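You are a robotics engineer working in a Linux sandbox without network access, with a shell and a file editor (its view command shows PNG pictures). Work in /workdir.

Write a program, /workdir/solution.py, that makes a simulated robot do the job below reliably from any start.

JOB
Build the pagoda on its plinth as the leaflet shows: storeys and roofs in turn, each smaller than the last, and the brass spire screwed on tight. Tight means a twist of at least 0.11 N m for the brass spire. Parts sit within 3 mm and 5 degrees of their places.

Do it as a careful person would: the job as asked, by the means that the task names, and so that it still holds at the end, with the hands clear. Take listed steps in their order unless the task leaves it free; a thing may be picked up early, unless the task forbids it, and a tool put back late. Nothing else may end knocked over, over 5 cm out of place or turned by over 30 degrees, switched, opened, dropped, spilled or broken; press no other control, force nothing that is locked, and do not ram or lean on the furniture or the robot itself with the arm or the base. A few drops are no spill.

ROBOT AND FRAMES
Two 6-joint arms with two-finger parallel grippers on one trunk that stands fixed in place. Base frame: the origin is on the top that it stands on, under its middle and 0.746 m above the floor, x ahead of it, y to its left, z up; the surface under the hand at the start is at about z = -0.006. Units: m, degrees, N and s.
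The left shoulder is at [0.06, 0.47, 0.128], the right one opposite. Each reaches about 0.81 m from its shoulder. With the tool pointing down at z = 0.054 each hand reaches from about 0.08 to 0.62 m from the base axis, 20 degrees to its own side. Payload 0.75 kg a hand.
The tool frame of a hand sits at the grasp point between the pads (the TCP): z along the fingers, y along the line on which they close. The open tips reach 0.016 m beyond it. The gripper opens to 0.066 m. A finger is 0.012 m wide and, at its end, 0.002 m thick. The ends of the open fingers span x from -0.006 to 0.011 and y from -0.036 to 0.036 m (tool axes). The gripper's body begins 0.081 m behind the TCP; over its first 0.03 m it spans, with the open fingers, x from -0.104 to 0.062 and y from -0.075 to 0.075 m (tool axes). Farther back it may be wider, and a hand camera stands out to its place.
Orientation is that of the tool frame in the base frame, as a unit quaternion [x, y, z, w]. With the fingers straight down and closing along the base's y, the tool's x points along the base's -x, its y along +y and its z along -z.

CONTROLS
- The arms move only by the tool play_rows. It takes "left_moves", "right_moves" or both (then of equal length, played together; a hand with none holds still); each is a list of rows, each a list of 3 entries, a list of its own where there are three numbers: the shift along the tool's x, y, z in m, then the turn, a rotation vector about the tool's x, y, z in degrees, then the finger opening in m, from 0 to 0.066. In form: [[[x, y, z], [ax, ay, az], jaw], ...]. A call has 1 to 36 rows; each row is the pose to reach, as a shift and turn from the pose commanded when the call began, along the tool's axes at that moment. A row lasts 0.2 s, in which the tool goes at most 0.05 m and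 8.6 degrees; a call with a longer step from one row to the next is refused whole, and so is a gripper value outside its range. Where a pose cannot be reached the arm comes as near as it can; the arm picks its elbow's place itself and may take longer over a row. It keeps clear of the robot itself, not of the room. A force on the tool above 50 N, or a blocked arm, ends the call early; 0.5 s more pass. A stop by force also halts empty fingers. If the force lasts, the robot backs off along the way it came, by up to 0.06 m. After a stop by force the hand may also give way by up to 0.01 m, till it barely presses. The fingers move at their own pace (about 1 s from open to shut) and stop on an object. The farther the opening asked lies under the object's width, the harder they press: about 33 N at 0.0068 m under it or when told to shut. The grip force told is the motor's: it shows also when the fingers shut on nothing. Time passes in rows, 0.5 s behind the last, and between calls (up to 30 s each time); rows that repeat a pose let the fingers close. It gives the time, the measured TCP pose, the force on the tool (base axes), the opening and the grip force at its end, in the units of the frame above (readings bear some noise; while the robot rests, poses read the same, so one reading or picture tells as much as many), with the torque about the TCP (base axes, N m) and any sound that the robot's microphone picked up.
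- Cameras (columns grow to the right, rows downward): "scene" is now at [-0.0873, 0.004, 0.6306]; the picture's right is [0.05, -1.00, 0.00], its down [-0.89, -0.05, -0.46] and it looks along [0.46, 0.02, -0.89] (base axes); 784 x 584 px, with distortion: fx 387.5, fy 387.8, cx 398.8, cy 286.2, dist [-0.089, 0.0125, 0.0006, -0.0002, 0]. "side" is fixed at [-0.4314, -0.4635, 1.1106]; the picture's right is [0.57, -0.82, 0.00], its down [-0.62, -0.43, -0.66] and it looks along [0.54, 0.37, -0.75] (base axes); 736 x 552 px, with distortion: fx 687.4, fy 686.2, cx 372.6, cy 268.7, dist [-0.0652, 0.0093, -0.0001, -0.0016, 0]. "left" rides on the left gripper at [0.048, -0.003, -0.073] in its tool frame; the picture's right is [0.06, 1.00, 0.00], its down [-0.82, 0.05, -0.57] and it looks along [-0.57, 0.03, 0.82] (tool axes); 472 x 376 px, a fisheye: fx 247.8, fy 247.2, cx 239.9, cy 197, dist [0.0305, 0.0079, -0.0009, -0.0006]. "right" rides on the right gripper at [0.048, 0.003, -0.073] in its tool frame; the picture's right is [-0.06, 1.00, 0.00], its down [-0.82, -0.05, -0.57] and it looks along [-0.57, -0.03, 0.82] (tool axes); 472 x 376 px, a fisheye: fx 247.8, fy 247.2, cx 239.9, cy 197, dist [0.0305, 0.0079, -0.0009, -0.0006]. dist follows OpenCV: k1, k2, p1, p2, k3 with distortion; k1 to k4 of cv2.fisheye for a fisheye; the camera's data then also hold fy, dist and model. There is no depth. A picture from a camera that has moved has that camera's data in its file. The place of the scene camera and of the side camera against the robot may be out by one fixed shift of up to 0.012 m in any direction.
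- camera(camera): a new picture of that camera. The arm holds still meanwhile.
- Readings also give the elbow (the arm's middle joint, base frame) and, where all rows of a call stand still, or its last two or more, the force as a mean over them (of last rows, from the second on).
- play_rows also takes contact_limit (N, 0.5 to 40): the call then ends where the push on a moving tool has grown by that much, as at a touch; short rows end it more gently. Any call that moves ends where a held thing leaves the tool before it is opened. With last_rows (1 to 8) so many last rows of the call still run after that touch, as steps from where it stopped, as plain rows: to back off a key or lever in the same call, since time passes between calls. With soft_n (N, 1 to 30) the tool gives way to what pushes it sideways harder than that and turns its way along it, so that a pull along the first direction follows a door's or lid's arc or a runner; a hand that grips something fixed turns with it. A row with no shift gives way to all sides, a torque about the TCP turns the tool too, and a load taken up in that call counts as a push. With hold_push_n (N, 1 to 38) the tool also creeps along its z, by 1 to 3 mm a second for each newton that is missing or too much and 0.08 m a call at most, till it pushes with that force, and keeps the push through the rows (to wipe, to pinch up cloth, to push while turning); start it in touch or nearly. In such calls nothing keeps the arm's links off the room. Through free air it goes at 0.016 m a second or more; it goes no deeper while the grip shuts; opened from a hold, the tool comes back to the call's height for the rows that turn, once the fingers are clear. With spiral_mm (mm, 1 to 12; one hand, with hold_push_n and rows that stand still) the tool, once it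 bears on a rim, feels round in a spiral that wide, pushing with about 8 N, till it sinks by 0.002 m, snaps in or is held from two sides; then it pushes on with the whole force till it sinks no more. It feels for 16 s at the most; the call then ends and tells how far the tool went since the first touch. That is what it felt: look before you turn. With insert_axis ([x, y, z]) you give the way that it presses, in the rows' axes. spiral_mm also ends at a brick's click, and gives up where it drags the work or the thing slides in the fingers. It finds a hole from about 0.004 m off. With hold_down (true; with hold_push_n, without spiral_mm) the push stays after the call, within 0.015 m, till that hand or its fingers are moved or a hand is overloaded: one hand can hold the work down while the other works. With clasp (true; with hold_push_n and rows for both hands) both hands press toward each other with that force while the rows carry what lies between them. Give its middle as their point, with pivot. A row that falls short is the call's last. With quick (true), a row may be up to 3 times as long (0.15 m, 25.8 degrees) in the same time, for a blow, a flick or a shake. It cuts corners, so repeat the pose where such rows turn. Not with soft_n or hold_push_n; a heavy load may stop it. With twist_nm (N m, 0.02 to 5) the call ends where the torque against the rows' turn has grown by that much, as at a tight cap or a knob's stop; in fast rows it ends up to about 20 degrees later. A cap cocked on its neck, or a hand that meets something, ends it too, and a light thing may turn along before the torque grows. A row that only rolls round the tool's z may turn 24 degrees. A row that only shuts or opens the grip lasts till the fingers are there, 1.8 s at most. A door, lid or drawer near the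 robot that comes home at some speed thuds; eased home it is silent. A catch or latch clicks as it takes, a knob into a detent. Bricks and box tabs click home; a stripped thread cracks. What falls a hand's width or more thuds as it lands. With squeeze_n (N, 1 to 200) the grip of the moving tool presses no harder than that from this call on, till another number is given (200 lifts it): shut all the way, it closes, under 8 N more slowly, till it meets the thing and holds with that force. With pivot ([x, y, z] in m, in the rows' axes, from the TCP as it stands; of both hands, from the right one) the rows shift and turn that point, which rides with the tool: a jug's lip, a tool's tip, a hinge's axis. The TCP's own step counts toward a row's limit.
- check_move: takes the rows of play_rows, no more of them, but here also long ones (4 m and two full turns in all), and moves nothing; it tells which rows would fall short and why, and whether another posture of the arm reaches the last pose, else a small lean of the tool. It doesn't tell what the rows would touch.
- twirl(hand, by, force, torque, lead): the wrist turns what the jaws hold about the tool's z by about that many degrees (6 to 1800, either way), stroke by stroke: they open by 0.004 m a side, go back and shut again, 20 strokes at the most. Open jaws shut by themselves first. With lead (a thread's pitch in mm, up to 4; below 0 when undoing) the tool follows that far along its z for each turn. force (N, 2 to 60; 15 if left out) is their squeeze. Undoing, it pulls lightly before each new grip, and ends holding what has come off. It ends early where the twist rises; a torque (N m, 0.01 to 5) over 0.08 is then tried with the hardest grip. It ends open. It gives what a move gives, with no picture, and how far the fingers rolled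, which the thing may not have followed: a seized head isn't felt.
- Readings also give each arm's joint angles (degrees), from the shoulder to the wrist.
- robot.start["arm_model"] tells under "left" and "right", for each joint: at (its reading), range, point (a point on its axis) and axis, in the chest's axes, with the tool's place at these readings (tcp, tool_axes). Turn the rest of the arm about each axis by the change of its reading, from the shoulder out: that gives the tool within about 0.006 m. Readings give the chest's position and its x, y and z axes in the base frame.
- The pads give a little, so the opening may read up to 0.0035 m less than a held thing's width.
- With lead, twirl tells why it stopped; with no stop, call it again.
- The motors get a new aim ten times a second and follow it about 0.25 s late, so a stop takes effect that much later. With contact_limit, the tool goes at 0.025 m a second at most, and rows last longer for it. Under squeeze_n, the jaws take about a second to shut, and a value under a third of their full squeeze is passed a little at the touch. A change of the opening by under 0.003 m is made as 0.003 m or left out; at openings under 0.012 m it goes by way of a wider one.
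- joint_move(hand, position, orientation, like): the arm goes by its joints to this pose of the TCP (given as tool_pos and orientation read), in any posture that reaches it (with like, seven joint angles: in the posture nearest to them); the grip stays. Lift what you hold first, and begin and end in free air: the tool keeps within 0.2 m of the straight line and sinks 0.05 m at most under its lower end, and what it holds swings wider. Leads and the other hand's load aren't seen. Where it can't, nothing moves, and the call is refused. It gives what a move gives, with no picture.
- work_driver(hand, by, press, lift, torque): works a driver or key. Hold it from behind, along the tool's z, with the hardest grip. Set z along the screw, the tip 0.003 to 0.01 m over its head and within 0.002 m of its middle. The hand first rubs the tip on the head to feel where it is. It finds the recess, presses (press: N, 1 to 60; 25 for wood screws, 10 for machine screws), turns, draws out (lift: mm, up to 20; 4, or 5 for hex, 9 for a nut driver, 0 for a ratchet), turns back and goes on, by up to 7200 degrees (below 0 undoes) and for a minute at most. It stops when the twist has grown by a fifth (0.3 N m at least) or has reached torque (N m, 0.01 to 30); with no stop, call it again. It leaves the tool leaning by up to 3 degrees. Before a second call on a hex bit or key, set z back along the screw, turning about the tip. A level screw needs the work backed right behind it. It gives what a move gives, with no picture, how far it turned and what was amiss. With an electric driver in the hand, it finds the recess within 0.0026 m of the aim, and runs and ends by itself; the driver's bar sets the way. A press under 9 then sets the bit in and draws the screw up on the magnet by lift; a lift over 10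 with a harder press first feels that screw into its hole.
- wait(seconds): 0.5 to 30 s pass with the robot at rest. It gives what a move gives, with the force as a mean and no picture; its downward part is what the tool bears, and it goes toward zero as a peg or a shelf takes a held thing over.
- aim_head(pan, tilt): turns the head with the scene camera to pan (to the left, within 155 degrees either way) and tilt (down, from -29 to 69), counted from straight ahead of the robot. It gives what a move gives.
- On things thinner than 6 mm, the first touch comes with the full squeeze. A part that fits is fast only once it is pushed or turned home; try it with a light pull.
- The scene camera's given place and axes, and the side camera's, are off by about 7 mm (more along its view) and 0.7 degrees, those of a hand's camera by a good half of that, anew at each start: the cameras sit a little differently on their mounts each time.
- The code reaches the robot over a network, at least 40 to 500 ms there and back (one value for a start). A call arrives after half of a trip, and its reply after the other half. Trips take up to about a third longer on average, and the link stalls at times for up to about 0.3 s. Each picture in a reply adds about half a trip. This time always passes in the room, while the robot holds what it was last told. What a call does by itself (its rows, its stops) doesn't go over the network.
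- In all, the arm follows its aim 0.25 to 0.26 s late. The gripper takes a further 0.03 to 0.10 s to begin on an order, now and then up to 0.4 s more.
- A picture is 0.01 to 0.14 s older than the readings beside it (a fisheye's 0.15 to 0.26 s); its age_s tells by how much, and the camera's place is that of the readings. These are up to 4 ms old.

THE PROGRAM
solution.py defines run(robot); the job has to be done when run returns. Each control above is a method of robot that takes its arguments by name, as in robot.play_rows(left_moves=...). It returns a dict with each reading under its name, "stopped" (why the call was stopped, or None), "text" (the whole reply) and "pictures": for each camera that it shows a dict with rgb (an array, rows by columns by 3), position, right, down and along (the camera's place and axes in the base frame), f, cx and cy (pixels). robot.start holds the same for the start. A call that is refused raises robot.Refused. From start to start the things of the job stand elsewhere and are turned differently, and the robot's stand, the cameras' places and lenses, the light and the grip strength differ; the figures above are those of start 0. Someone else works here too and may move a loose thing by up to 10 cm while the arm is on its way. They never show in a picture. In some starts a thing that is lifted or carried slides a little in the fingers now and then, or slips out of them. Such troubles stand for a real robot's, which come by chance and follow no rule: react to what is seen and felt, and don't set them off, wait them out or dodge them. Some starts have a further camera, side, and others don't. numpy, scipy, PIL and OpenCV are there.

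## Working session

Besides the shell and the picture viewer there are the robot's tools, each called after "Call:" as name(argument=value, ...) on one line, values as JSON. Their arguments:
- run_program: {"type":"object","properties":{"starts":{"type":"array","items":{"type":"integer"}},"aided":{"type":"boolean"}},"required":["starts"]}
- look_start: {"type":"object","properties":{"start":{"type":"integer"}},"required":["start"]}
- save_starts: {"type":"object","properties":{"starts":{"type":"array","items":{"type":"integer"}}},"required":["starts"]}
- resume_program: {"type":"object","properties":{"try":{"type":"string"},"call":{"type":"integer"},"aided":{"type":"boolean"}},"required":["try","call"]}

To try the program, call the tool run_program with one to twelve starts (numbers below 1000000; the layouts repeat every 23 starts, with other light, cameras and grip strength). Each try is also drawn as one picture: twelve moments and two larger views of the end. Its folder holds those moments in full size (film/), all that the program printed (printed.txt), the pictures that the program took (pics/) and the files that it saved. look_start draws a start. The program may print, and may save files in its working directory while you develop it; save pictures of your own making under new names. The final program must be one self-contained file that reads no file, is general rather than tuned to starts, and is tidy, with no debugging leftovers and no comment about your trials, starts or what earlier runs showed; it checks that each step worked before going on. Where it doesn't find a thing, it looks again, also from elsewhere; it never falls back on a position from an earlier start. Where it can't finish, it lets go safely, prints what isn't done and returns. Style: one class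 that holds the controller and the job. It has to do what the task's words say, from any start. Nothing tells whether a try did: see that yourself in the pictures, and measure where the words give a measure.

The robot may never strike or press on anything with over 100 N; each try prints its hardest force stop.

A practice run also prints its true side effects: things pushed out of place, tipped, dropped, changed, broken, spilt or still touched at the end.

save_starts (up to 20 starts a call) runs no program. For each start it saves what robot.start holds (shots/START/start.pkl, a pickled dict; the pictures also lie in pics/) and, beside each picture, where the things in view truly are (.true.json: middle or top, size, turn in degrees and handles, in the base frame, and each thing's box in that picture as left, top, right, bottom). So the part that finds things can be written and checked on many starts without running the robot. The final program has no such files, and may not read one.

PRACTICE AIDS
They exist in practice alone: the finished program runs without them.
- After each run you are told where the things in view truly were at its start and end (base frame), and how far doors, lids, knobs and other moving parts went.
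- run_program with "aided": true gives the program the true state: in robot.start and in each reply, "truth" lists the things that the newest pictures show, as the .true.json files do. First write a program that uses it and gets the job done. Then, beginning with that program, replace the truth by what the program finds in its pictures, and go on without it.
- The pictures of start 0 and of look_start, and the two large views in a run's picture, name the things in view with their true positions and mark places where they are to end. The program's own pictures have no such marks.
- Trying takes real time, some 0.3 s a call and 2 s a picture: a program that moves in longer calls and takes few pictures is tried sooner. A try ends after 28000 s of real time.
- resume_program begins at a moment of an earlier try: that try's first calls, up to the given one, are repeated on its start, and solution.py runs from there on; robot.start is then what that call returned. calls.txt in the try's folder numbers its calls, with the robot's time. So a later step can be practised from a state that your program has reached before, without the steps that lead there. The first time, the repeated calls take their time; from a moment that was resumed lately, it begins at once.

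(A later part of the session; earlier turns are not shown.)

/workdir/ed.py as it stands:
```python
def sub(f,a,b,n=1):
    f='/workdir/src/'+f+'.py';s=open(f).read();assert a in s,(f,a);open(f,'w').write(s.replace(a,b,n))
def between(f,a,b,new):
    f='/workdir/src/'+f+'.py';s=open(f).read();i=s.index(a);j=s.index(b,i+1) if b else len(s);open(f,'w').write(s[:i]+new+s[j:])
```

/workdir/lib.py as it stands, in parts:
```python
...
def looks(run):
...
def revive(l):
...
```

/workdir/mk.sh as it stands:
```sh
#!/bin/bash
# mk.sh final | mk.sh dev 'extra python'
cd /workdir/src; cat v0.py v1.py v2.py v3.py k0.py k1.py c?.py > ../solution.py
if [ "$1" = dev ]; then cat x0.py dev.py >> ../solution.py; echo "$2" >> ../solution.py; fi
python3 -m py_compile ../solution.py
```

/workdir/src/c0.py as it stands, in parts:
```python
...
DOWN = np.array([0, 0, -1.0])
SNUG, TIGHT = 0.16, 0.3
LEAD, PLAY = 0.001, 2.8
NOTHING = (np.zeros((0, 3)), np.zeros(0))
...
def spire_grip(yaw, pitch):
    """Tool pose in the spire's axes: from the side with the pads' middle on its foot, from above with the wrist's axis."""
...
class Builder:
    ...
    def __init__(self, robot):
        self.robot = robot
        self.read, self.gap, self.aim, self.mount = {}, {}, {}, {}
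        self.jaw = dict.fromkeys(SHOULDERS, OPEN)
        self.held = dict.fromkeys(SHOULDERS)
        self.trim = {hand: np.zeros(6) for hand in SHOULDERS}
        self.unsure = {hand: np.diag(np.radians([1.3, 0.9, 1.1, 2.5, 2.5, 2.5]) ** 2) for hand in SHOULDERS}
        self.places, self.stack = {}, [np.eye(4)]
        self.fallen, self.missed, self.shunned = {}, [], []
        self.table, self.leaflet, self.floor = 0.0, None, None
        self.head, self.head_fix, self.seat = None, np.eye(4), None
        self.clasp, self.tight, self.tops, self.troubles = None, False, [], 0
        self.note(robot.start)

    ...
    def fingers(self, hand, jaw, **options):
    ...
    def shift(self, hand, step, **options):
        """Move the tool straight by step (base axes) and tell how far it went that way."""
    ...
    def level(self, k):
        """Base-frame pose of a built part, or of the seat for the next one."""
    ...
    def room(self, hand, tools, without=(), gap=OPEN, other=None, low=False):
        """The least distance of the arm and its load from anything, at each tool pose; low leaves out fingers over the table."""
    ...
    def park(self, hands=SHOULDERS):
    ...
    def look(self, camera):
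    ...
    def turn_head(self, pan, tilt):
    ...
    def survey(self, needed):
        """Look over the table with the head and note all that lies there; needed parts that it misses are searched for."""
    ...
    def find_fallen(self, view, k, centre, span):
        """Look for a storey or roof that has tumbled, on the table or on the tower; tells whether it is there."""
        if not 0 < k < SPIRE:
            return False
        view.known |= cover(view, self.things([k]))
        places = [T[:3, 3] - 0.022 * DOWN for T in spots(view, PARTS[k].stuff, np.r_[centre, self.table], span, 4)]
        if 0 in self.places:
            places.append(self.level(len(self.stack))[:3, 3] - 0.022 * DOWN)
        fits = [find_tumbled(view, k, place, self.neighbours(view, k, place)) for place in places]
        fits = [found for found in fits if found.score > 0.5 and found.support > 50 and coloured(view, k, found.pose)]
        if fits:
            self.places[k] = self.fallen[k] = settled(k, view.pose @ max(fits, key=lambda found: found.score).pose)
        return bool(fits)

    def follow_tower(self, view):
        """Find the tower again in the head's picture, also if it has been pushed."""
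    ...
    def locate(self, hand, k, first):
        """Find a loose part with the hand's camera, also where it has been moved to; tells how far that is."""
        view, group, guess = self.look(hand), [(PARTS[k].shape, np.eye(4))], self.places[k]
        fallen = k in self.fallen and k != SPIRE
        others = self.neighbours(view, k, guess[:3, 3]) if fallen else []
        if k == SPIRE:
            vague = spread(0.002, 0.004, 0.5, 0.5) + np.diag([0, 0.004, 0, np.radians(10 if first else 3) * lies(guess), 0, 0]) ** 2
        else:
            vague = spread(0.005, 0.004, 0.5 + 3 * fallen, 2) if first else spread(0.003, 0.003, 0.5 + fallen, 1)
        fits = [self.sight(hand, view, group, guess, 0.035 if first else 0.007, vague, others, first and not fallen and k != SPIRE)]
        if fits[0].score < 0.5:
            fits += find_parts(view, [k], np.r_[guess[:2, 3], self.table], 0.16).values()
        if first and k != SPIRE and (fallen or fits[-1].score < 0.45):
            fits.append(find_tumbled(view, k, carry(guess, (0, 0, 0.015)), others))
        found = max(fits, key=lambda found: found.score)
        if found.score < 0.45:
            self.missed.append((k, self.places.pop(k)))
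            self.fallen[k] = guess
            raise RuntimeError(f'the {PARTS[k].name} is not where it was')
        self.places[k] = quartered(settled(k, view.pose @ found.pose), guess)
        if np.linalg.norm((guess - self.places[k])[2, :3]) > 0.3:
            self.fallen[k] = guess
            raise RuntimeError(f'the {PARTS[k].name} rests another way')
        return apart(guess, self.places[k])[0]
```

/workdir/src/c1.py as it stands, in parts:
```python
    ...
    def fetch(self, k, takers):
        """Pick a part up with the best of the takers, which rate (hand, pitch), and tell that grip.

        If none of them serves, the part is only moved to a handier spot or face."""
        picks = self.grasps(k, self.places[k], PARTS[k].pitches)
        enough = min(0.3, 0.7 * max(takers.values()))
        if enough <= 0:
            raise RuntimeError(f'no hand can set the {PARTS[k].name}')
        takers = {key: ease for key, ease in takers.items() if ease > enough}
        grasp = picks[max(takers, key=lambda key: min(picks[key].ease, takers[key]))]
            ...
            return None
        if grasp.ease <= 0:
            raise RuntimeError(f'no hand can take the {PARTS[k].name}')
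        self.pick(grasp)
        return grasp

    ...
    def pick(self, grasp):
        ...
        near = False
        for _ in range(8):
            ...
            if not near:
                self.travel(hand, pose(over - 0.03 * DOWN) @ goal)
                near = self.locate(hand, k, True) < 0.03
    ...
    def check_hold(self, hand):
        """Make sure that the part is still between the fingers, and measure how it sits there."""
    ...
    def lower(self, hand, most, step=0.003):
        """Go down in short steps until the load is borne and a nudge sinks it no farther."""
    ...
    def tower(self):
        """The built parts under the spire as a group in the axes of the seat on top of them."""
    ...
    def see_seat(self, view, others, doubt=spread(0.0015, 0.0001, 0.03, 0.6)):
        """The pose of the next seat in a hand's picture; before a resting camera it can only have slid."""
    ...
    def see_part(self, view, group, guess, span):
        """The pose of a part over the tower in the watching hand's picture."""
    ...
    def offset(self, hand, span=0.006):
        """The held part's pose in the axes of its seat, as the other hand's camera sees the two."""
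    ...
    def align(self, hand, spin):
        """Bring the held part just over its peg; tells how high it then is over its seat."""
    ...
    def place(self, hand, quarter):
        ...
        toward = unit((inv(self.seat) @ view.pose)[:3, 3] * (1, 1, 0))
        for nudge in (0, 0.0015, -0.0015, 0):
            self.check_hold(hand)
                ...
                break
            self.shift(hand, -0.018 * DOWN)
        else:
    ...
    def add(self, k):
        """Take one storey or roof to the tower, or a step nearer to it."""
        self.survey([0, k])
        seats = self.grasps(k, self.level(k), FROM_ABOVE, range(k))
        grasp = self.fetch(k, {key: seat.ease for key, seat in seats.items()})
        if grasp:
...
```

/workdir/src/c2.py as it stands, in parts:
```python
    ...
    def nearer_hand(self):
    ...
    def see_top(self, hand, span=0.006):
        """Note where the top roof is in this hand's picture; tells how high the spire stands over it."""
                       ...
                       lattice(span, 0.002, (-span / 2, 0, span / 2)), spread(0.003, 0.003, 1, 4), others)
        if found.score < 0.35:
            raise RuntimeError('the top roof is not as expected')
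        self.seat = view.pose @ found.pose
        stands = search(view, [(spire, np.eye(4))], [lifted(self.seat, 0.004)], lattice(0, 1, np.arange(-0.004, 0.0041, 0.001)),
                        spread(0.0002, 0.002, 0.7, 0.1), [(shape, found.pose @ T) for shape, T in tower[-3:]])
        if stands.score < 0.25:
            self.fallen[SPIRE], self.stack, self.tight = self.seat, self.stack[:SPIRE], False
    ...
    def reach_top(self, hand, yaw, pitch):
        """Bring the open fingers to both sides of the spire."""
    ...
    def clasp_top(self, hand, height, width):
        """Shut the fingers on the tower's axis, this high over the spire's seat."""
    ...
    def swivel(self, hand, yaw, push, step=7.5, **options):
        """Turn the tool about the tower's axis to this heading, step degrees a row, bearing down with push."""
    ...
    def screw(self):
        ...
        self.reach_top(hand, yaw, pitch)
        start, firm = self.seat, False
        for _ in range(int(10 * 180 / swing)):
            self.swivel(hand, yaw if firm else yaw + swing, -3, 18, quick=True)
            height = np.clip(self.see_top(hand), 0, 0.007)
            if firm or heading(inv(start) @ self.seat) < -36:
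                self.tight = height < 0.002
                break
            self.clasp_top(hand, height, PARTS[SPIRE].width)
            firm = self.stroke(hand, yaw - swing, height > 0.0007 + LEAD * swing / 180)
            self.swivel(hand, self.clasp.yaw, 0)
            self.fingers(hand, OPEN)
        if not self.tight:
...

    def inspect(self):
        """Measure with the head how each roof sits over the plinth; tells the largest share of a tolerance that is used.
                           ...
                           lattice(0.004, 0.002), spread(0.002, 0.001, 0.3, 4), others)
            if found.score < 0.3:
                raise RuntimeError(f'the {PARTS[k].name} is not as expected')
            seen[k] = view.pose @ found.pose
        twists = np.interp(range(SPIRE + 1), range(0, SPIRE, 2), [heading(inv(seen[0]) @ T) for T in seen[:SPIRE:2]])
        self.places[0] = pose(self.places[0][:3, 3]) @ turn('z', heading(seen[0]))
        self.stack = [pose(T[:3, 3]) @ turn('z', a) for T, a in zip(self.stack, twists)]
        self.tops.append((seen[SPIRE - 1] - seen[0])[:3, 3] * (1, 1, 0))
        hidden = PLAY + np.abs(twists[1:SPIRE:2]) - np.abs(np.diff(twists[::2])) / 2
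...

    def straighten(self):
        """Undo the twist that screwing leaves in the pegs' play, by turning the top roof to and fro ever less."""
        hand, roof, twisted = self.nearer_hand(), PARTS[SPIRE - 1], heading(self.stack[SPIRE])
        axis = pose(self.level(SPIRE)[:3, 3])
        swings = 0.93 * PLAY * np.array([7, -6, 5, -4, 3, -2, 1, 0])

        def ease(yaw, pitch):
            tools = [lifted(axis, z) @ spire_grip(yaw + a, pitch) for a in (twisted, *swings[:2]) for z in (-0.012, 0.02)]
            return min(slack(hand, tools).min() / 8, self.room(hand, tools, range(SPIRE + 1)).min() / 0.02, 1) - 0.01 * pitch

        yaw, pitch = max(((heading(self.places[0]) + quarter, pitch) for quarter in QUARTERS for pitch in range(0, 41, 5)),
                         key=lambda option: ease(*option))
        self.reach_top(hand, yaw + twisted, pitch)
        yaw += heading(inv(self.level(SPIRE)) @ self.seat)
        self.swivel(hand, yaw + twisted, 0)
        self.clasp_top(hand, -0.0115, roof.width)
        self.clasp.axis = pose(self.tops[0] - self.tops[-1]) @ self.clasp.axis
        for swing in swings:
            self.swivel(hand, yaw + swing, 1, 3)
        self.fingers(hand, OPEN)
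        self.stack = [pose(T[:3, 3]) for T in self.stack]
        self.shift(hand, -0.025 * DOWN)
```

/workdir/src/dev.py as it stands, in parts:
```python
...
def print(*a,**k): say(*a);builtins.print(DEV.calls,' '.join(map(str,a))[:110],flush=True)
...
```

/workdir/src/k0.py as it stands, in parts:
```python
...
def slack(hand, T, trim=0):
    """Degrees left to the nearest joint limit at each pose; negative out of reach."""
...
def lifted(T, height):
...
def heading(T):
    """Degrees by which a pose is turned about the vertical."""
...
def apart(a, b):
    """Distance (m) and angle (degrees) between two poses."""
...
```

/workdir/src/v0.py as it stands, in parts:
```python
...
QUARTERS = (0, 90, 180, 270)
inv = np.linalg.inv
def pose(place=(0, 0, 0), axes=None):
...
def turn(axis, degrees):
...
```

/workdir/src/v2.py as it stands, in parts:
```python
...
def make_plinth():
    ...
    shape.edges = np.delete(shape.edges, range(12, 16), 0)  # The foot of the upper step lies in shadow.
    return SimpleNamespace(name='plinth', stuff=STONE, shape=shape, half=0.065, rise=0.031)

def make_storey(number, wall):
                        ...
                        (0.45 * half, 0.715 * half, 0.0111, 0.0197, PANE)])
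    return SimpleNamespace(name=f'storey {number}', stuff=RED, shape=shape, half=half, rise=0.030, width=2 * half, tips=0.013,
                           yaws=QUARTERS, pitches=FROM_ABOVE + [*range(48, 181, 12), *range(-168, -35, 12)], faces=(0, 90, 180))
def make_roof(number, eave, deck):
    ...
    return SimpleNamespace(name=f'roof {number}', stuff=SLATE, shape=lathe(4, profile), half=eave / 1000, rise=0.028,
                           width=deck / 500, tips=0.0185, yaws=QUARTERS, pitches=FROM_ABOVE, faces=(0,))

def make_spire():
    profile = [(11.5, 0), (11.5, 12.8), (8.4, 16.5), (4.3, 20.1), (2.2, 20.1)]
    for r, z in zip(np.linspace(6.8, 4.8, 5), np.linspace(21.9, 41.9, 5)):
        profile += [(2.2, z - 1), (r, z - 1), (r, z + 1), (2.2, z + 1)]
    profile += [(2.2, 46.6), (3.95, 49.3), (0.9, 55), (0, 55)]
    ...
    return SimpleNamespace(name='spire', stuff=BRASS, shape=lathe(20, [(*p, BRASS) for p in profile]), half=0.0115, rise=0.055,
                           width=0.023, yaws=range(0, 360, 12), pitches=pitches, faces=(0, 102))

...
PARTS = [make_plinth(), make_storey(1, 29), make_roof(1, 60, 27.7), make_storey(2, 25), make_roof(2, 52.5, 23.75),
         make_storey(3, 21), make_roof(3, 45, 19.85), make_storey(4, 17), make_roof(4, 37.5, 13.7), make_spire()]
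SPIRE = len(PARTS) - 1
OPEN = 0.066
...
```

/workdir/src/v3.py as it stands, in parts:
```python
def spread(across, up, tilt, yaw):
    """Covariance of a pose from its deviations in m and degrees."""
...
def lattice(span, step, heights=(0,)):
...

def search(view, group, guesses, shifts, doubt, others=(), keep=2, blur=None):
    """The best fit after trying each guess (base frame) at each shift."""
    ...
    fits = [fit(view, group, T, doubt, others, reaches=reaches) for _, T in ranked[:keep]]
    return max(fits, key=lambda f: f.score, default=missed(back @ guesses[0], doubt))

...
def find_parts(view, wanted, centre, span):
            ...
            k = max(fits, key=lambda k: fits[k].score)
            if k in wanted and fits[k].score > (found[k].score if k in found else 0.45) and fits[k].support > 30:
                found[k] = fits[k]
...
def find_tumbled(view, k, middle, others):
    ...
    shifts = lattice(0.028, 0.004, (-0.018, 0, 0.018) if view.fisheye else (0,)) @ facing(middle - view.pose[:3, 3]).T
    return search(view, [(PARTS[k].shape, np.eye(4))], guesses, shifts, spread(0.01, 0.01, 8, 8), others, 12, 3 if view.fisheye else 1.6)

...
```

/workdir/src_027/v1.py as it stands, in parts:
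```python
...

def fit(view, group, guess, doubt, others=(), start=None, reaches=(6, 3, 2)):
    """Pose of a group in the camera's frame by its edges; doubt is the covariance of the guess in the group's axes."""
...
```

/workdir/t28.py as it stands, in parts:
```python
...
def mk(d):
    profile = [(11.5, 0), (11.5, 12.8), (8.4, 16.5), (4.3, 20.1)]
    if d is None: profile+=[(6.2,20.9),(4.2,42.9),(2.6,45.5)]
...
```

```bash
cd /workdir && cp -r src src_028 && cat > e.py <<'E'
from ed import *
# evidence
sub('v1','''def fit(view, group''','''def evidence(found):
    """How much of the picture a fit explains beyond chance."""
    return found.support * (1 - 0.2 / max(found.score, 0.2)) * found.score

def fit(view, group''')
sub('v3',"keep=2, blur=None):","keep=2, blur=None, rank=lambda found: found.score):")
sub('v3',"max(fits, key=lambda f: f.score, default","max(fits, key=rank, default")
sub('v3',"others, 12, 3 if view.fisheye else 1.6)","others, 12, 3 if view.fisheye else 1.6, evidence)")
sub('v3',"(found[k].score if k in found else 0.45)","(found[k].score if k in found else PARTS[k].sure)")
sub('v2',"half=0.065, rise=0.031)","half=0.065, rise=0.031, sure=0.45)")
sub('v2',"width=2 * half, tips=0.013,","width=2 * half, tips=0.013, sure=0.45,")
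sub('v2',"tips=0.0185, yaws","tips=0.0185, sure=0.45, yaws")
sub('v2',"width=0.023, yaws","width=0.023, sure=0.38, yaws")
sub('v2',"(4.3, 20.1), (2.2, 20.1)]","(4.3, 20.1)]")
sub('v2',"[(2.2, z - 1), (r, z - 1), (r, z + 1), (2.2, z + 1)]","[(r - 1.5, z - 1), (r, z - 1), (r, z + 1), (r - 1.5, z + 1)]")
sub('c0',"""        found = max(fits, key=lambda found: found.score)
        if found.score < 0.45:""","""        found = max(fits, key=evidence)
        if found.score < PARTS[k].sure:""")
sub('c0',"view.pose @ max(fits, key=lambda found: found.score).pose","view.pose @ max(fits, key=evidence).pose")
sub('c1',"""        if grasp.ease <= 0:
            raise""","""        if grasp.ease <= 0:
            self.fallen[k] = self.places.pop(k)
            raise""")
sub('c1',"pose(over - 0.03 * DOWN) @ goal","pose(over - 0.035 * DOWN) @ goal")
sub('c1',"""        if found.score < 0.3:
            raise RuntimeError('the tower is not as expected')
        self.seat = view.pose @ found.pose
        return found.pose""","""        if found.score < 0.35:
            found = max(found, search(view, tower[-4:], [self.seat], lattice(0.009, 0.0015), doubt, others), key=evidence)
        if found.score < 0.22:
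            raise RuntimeError('the tower is not as expected')
        self.seat = view.pose @ found.pose
        return found.pose""")
between('c1',"        for nudge in (0, 0.0015","            self.shift(hand, -0.018 * DOWN)",
'''        for nudge in (0, 0.0018, -0.0018, 0.0035):
            self.check_hold(hand)
            self.lower(hand, self.align(hand, pose(nudge * toward) @ spin) + 0.008)
            height = self.offset(hand)[2, 3]
            if height < 0.005:
                break
            if not nudge and height < 0.01:  # A part on top of the peg that seems lower than that is nearer than it seems.
                toward = -toward
''')
sub('c1',"        self.survey([0, k])\n","        self.survey([0, k])\n        self.home = self.places[0]\n")
sub('c0',"self.head, self.head_fix, self.seat = None, np.eye(4), None","self.head, self.head_fix, self.seat, self.home = None, np.eye(4), None, None")
# screwing
between('c2',"        start, firm = self.seat, False","            self.clasp_top(hand, height, PARTS[SPIRE].width)",
'''        start, firm = self.seat, False
        for _ in range(int(10 * 180 / swing)):
            self.swivel(hand, yaw if firm else yaw + swing, -3, 18, quick=True)
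            height = np.clip(self.see_top(hand), 0, 0.007)
            twisted = heading(inv(self.places[0]) @ self.seat)
            play = np.clip(twisted / 8, -PLAY, PLAY)
            self.note_twists(heading(self.places[0]) + twisted - play * np.arange(8, -1, -2))
            if firm or heading(inv(start) @ self.seat) < -36:
                self.tight = height < 0.002
                break
''')
between('c2',"    def inspect","        self.tops.append(",
'''    def note_twists(self, headings):
        """Note the headings of the plinth and the roofs, with each storey halfway between; tells all parts' twists."""
        twists = np.interp(range(SPIRE + 1), range(0, SPIRE, 2), (headings - headings[0] + 180) % 360 - 180)
        self.places[0] = pose(self.places[0][:3, 3]) @ turn('z', headings[0])
        self.stack = [pose(T[:3, 3]) @ turn('z', a) for T, a in zip(self.stack, twists)]
        return twists

    def inspect(self):
        """Measure with the head how each roof sits over the plinth; tells the largest share of a tolerance that is used.

        The top's place counts from the first time, when the twist of screwing has centred all the pegs."""
        self.park()
        self.turn_head(0, 62)
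        view = self.look('scene')
        self.follow_tower(view)
        seen, scores = [self.level(k) for k in range(SPIRE + 1)], {}
        for k in [8, 6, 4, 2, 0] * 2:
            others = [(PARTS[j].shape, inv(view.pose) @ T) for j, T in enumerate(seen) if j != k]
            found = search(view, [(PARTS[k].shape, np.eye(4))], [self.level(k) @ turn('z', a) for a in range(-30, 31, 3)],
                           lattice(0.004, 0.002), spread(0.002, 0.001, 0.3, 4), others)
            seen[k], scores[k] = view.pose @ found.pose, found.score
        if min(scores.values()) < 0.25:
            raise RuntimeError(f'the {PARTS[min(scores, key=scores.get)].name} is not as expected')
        twists = self.note_twists(np.array([heading(T) for T in seen[:SPIRE:2]]))
''')
between('c2',"    def straighten",None,
'''    def straighten(self):
        """Undo the twist that screwing leaves in the pegs' play, by turning the top roof to and fro ever less.

        A plinth that has turned along is taken back first."""
        hand, twisted = self.nearer_hand(), heading(self.stack[SPIRE])
        axis, astray = pose(self.level(SPIRE)[:3, 3]), heading(inv(self.places[0]) @ self.home)

        def swings(back):
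            return back + PLAY * np.r_[[8, -8] * bool(back), 0.9 * np.array([7, -6, 5, -4, 3, -2, 1, 0])]

        def ease(yaw, pitch, back):
            tools = [lifted(axis, z) @ spire_grip(yaw + a, pitch) for a in (twisted, *swings(back)[:2]) for z in (-0.012, 0.02)]
            return min(slack(hand, tools).min() / 8, self.room(hand, tools, range(SPIRE + 1)).min() / 0.02, 1) - 0.01 * pitch + 0.02 * back

        yaw, pitch, back = max(product(heading(self.places[0]) + QUARTERS, range(0, 41, 5), [0] + [astray / 2, astray] * int(astray > 12)),
                               key=lambda option: ease(*option))
        self.reach_top(hand, yaw + twisted, pitch)
        yaw += heading(inv(self.level(SPIRE)) @ self.seat)
        self.swivel(hand, yaw + twisted, 0)
        self.clasp_top(hand, -0.0115, PARTS[SPIRE - 1].width)
        self.clasp.axis = pose(self.tops[0] - self.tops[-1]) @ self.clasp.axis
        for swing in swings(back):
            self.swivel(hand, yaw + swing, 1, 3)
        self.fingers(hand, OPEN)
        self.note_twists(np.full(5, heading(self.places[0]) + back))
        self.shift(hand, -0.025 * DOWN)

    # The whole job

''')
sub('c0',"LEAD, PLAY = 0.001, 2.8","LEAD, PLAY = 0.001, 2.9")
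E
python3 e.py; cat > t30.py <<'E'
from lib import *
b,v=revive(looks('028_start20')[206]);print(b.locate('left',6,True),b.places[6])
b,v=revive(looks('028_start13')[86]);k=2
seen = b.see_part(v, [(PARTS[k].shape, np.eye(4))], b.seat, 0.009);print(apart(b.see_seat(v, [(PARTS[k].shape, seen)]), seen))
E
python3 t30.py; python3 t23.py | head -8; ls runs/028_start17/state*; tail -25 runs/028_start17/calls.txt | head -10 | cut -c1-100
```

```text
0.004268722655975455 [[ 0.47 -0.88 -0.    0.22]
 [ 0.88  0.47  0.    0.21]
 [-0.   -0.    1.   -0.  ]
 [ 0.    0.    0.    1.  ]]
(np.float64(0.0011142037526998372), np.float64(0.7387365048458353))
143 scene True 1.4s (array([244.61,  45.95,  29.35]), np.float64(35.065053208547475)) [0.239, 0.044, 0.039] 34
145 scene True 1.4s (array([241.1 ,  44.84,  27.38]), np.float64(33.75885184483265)) [0.239, 0.044, 0.039] 34
147 scene True 3.4s (array([249.33,  44.24,  28.26]), np.float64(35.26951077263086)) [0.239, 0.044, 0.039] 34
149 scene True 1.4s (array([246.02,  46.12,  28.01]), np.float64(37.486390166483424)) [0.239, 0.044, 0.039] 34
151 left False 2.1s  [0.239, 0.044, 0.039] 34
154 right False 0.1s  [0.239, 0.044, 0.039] 34
157 left False 4.9s  [0.239, 0.044, 0.039] 34
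160 right True 4.6s (array([241.27,  49.3 ,  33.26]), np.float64(35.11027752668657)) [0.239, 0.044, 0.039] 34
runs/028_start17/state134.pkl
runs/028_start17/state14.pkl
runs/028_start17/state168.pkl
runs/028_start17/state205.pkl
runs/028_start17/state241.pkl
runs/028_start17/state274.pkl
runs/028_start17/state318.pkl
runs/028_start17/state343.pkl
runs/028_start17/state357.pkl
runs/028_start17/state375.pkl
runs/028_start17/state49.pkl
runs/028_start17/state565.pkl
runs/028_start17/state567.pkl
runs/028_start17/state568.pkl
runs/028_start17/state569.pkl
runs/028_start17/state570.pkl
runs/028_start17/state571.pkl
runs/028_start17/state572.pkl
runs/028_start17/state573.pkl
runs/028_start17/state574.pkl
runs/028_start17/state575.pkl
runs/028_start17/state576.pkl
runs/028_start17/state577.pkl
runs/028_start17/state578.pkl
runs/028_start17/state579.pkl
runs/028_start17/state580.pkl
runs/028_start17/state581.pkl
runs/028_start17/state91.pkl
558 1073.5 s play_rows
559 1075.1 s play_rows
560 1076.8 s play_rows
561 1078.5 s play_rows
562 1079.9 s play_rows
563 1081.9 s play_rows
564 1084.9 s play_rows
565 1085.2 s camera
566 1090.2 s play_rows
567 1090.5 s camera
```

```bash
cd /workdir && ./mk.sh dev 'RESUME="/workdir/runs/028_start17/state565.pkl"
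def MAIN(b):
    b.home=b.places[0];twisted=heading(inv(b.places[0])@b.seat);play=np.clip(twisted/8,-PLAY,PLAY)
    b.note_twists(heading(b.places[0])+twisted-play*np.arange(8,-1,-2));b.build()'
```

```text
(no output)
```

Call:
resume_program(try="028_start17", call=565, aided=true)

```text
start 17: the program ran to its end; ended at 1191 s after 42 calls; force stops 0; side effects: none; picture: runs/029_start17/film.png
truly, at the start (base frame, m): pagoda plinth middle [0.341, -0.059, 0.018], turned -6.0 degrees; largest pagoda storey middle [0.027, -0.184, 0.017], turned 7.0 degrees; largest pagoda roof middle [0.327, 0.463, 0.016], turned 6.0 degrees; second largest pagoda storey middle [0.212, 0.24, 0.017], turned 25.0 degrees; second largest pagoda roof middle [0.25, -0.239, 0.016], turned -98.0 degrees; second smallest pagoda storey middle [0.069, -0.303, 0.017], turned 148.0 degrees; second smallest pagoda roof middle [0.305, 0.105, 0.016], turned -75.0 degrees; smallest pagoda storey middle [0.162, 0.014, 0.017], turned -124.0 degrees; smallest pagoda roof middle [0.219, -0.385, 0.016], turned 165.0 degrees; brass spire middle [0.13, -0.091, 0.005], turned 90.0 degrees; pagoda leaflet middle [0.583, -0.033, 0.13], turned -76.0 degrees
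truly, at the end (base frame, m): pagoda plinth middle [0.345, -0.055, 0.018], turned -11.0 degrees; largest pagoda storey middle [0.345, -0.055, 0.048], turned -11.0 degrees; largest pagoda roof middle [0.345, -0.055, 0.077], turned -10.0 degrees; second largest pagoda storey middle [0.344, -0.054, 0.106], turned -100.0 degrees; second largest pagoda roof middle [0.344, -0.054, 0.135], turned -99.0 degrees; second smallest pagoda storey middle [0.344, -0.054, 0.164], turned 171.0 degrees; second smallest pagoda roof middle [0.344, -0.054, 0.193], turned -9.0 degrees; smallest pagoda storey middle [0.345, -0.054, 0.222], turned -99.0 degrees; smallest pagoda roof middle [0.345, -0.054, 0.251], turned 81.0 degrees; brass spire middle [0.345, -0.054, 0.288], turned -159.0 degrees; notebook middle [0.606, -0.583, 0.004], turned -97.0 degrees
607 The pagoda is built.
```

```bash
cd /workdir && cut -c1-200 runs/029_start17/log.txt; ./mk.sh dev 'VERBOSE=False'; rm -rf runs/00* runs/01* runs/02[0-6]*
```

```text
567 inspect 4.87 [0. 0.] [0. 0.] 0.58 0.53 0.46 0.61 0.52 0.60 0.53 0.46 0.61 0.53 0.60 [ -2.9  -5.7  -8.7 -11.8 -15.2 -18.6 -21.5 -24.4] [-3, -6, -9, -12, -15, -18, -20, -23] true [0. 0. 0.] yaw 158.
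569  top 0.62 0.75 h -0.1 [343.1 -52.7 260. ] 37.3 true [0. 0. 0.] yaw 158.0 tilt 0 roof 38.0 0 plinth -29.0 t 1096.4
576   swivel 107.4 1 [ 2.4 -1.8  0.3] M -0.19 [-3.7, -3.6, 1.1] 0.0268
589 inspect 1.14 [-2.75  0.85] [-2.  2.] 0.61 0.64 0.58 0.60 0.50 0.52 0.64 0.58 0.60 0.51 0.52 [0.7 1.4 2.  2.6 2.7 2.8 3.2 3.6] [0, 2, 2, 4, 4, 4, 4, 5] true [0. 0. 0.] yaw -156.0 tilt 0 roof 84.0 0
591  top 0.64 0.73 h -0.0 [342.8 -52.2 260.4] 83.4 true [0. 0. 0.] yaw -156.0 tilt 0 roof 84.0 0 plinth -11.0 t 1154.3
607 inspect 0.70 [-0.03  0.07] [0. 1.] 0.64 0.61 0.61 0.62 0.51 0.52 0.61 0.61 0.62 0.51 0.52 [0.2 0.4 0.6 0.8 0.7 0.6 0.7 0.8] [0, 1, 1, 2, 2, 2, 2, 2] true [0. 0. 0.] yaw -159.0 tilt 0 roof 81.0 0 p
607 The pagoda is built.
607 end 1190.0
```

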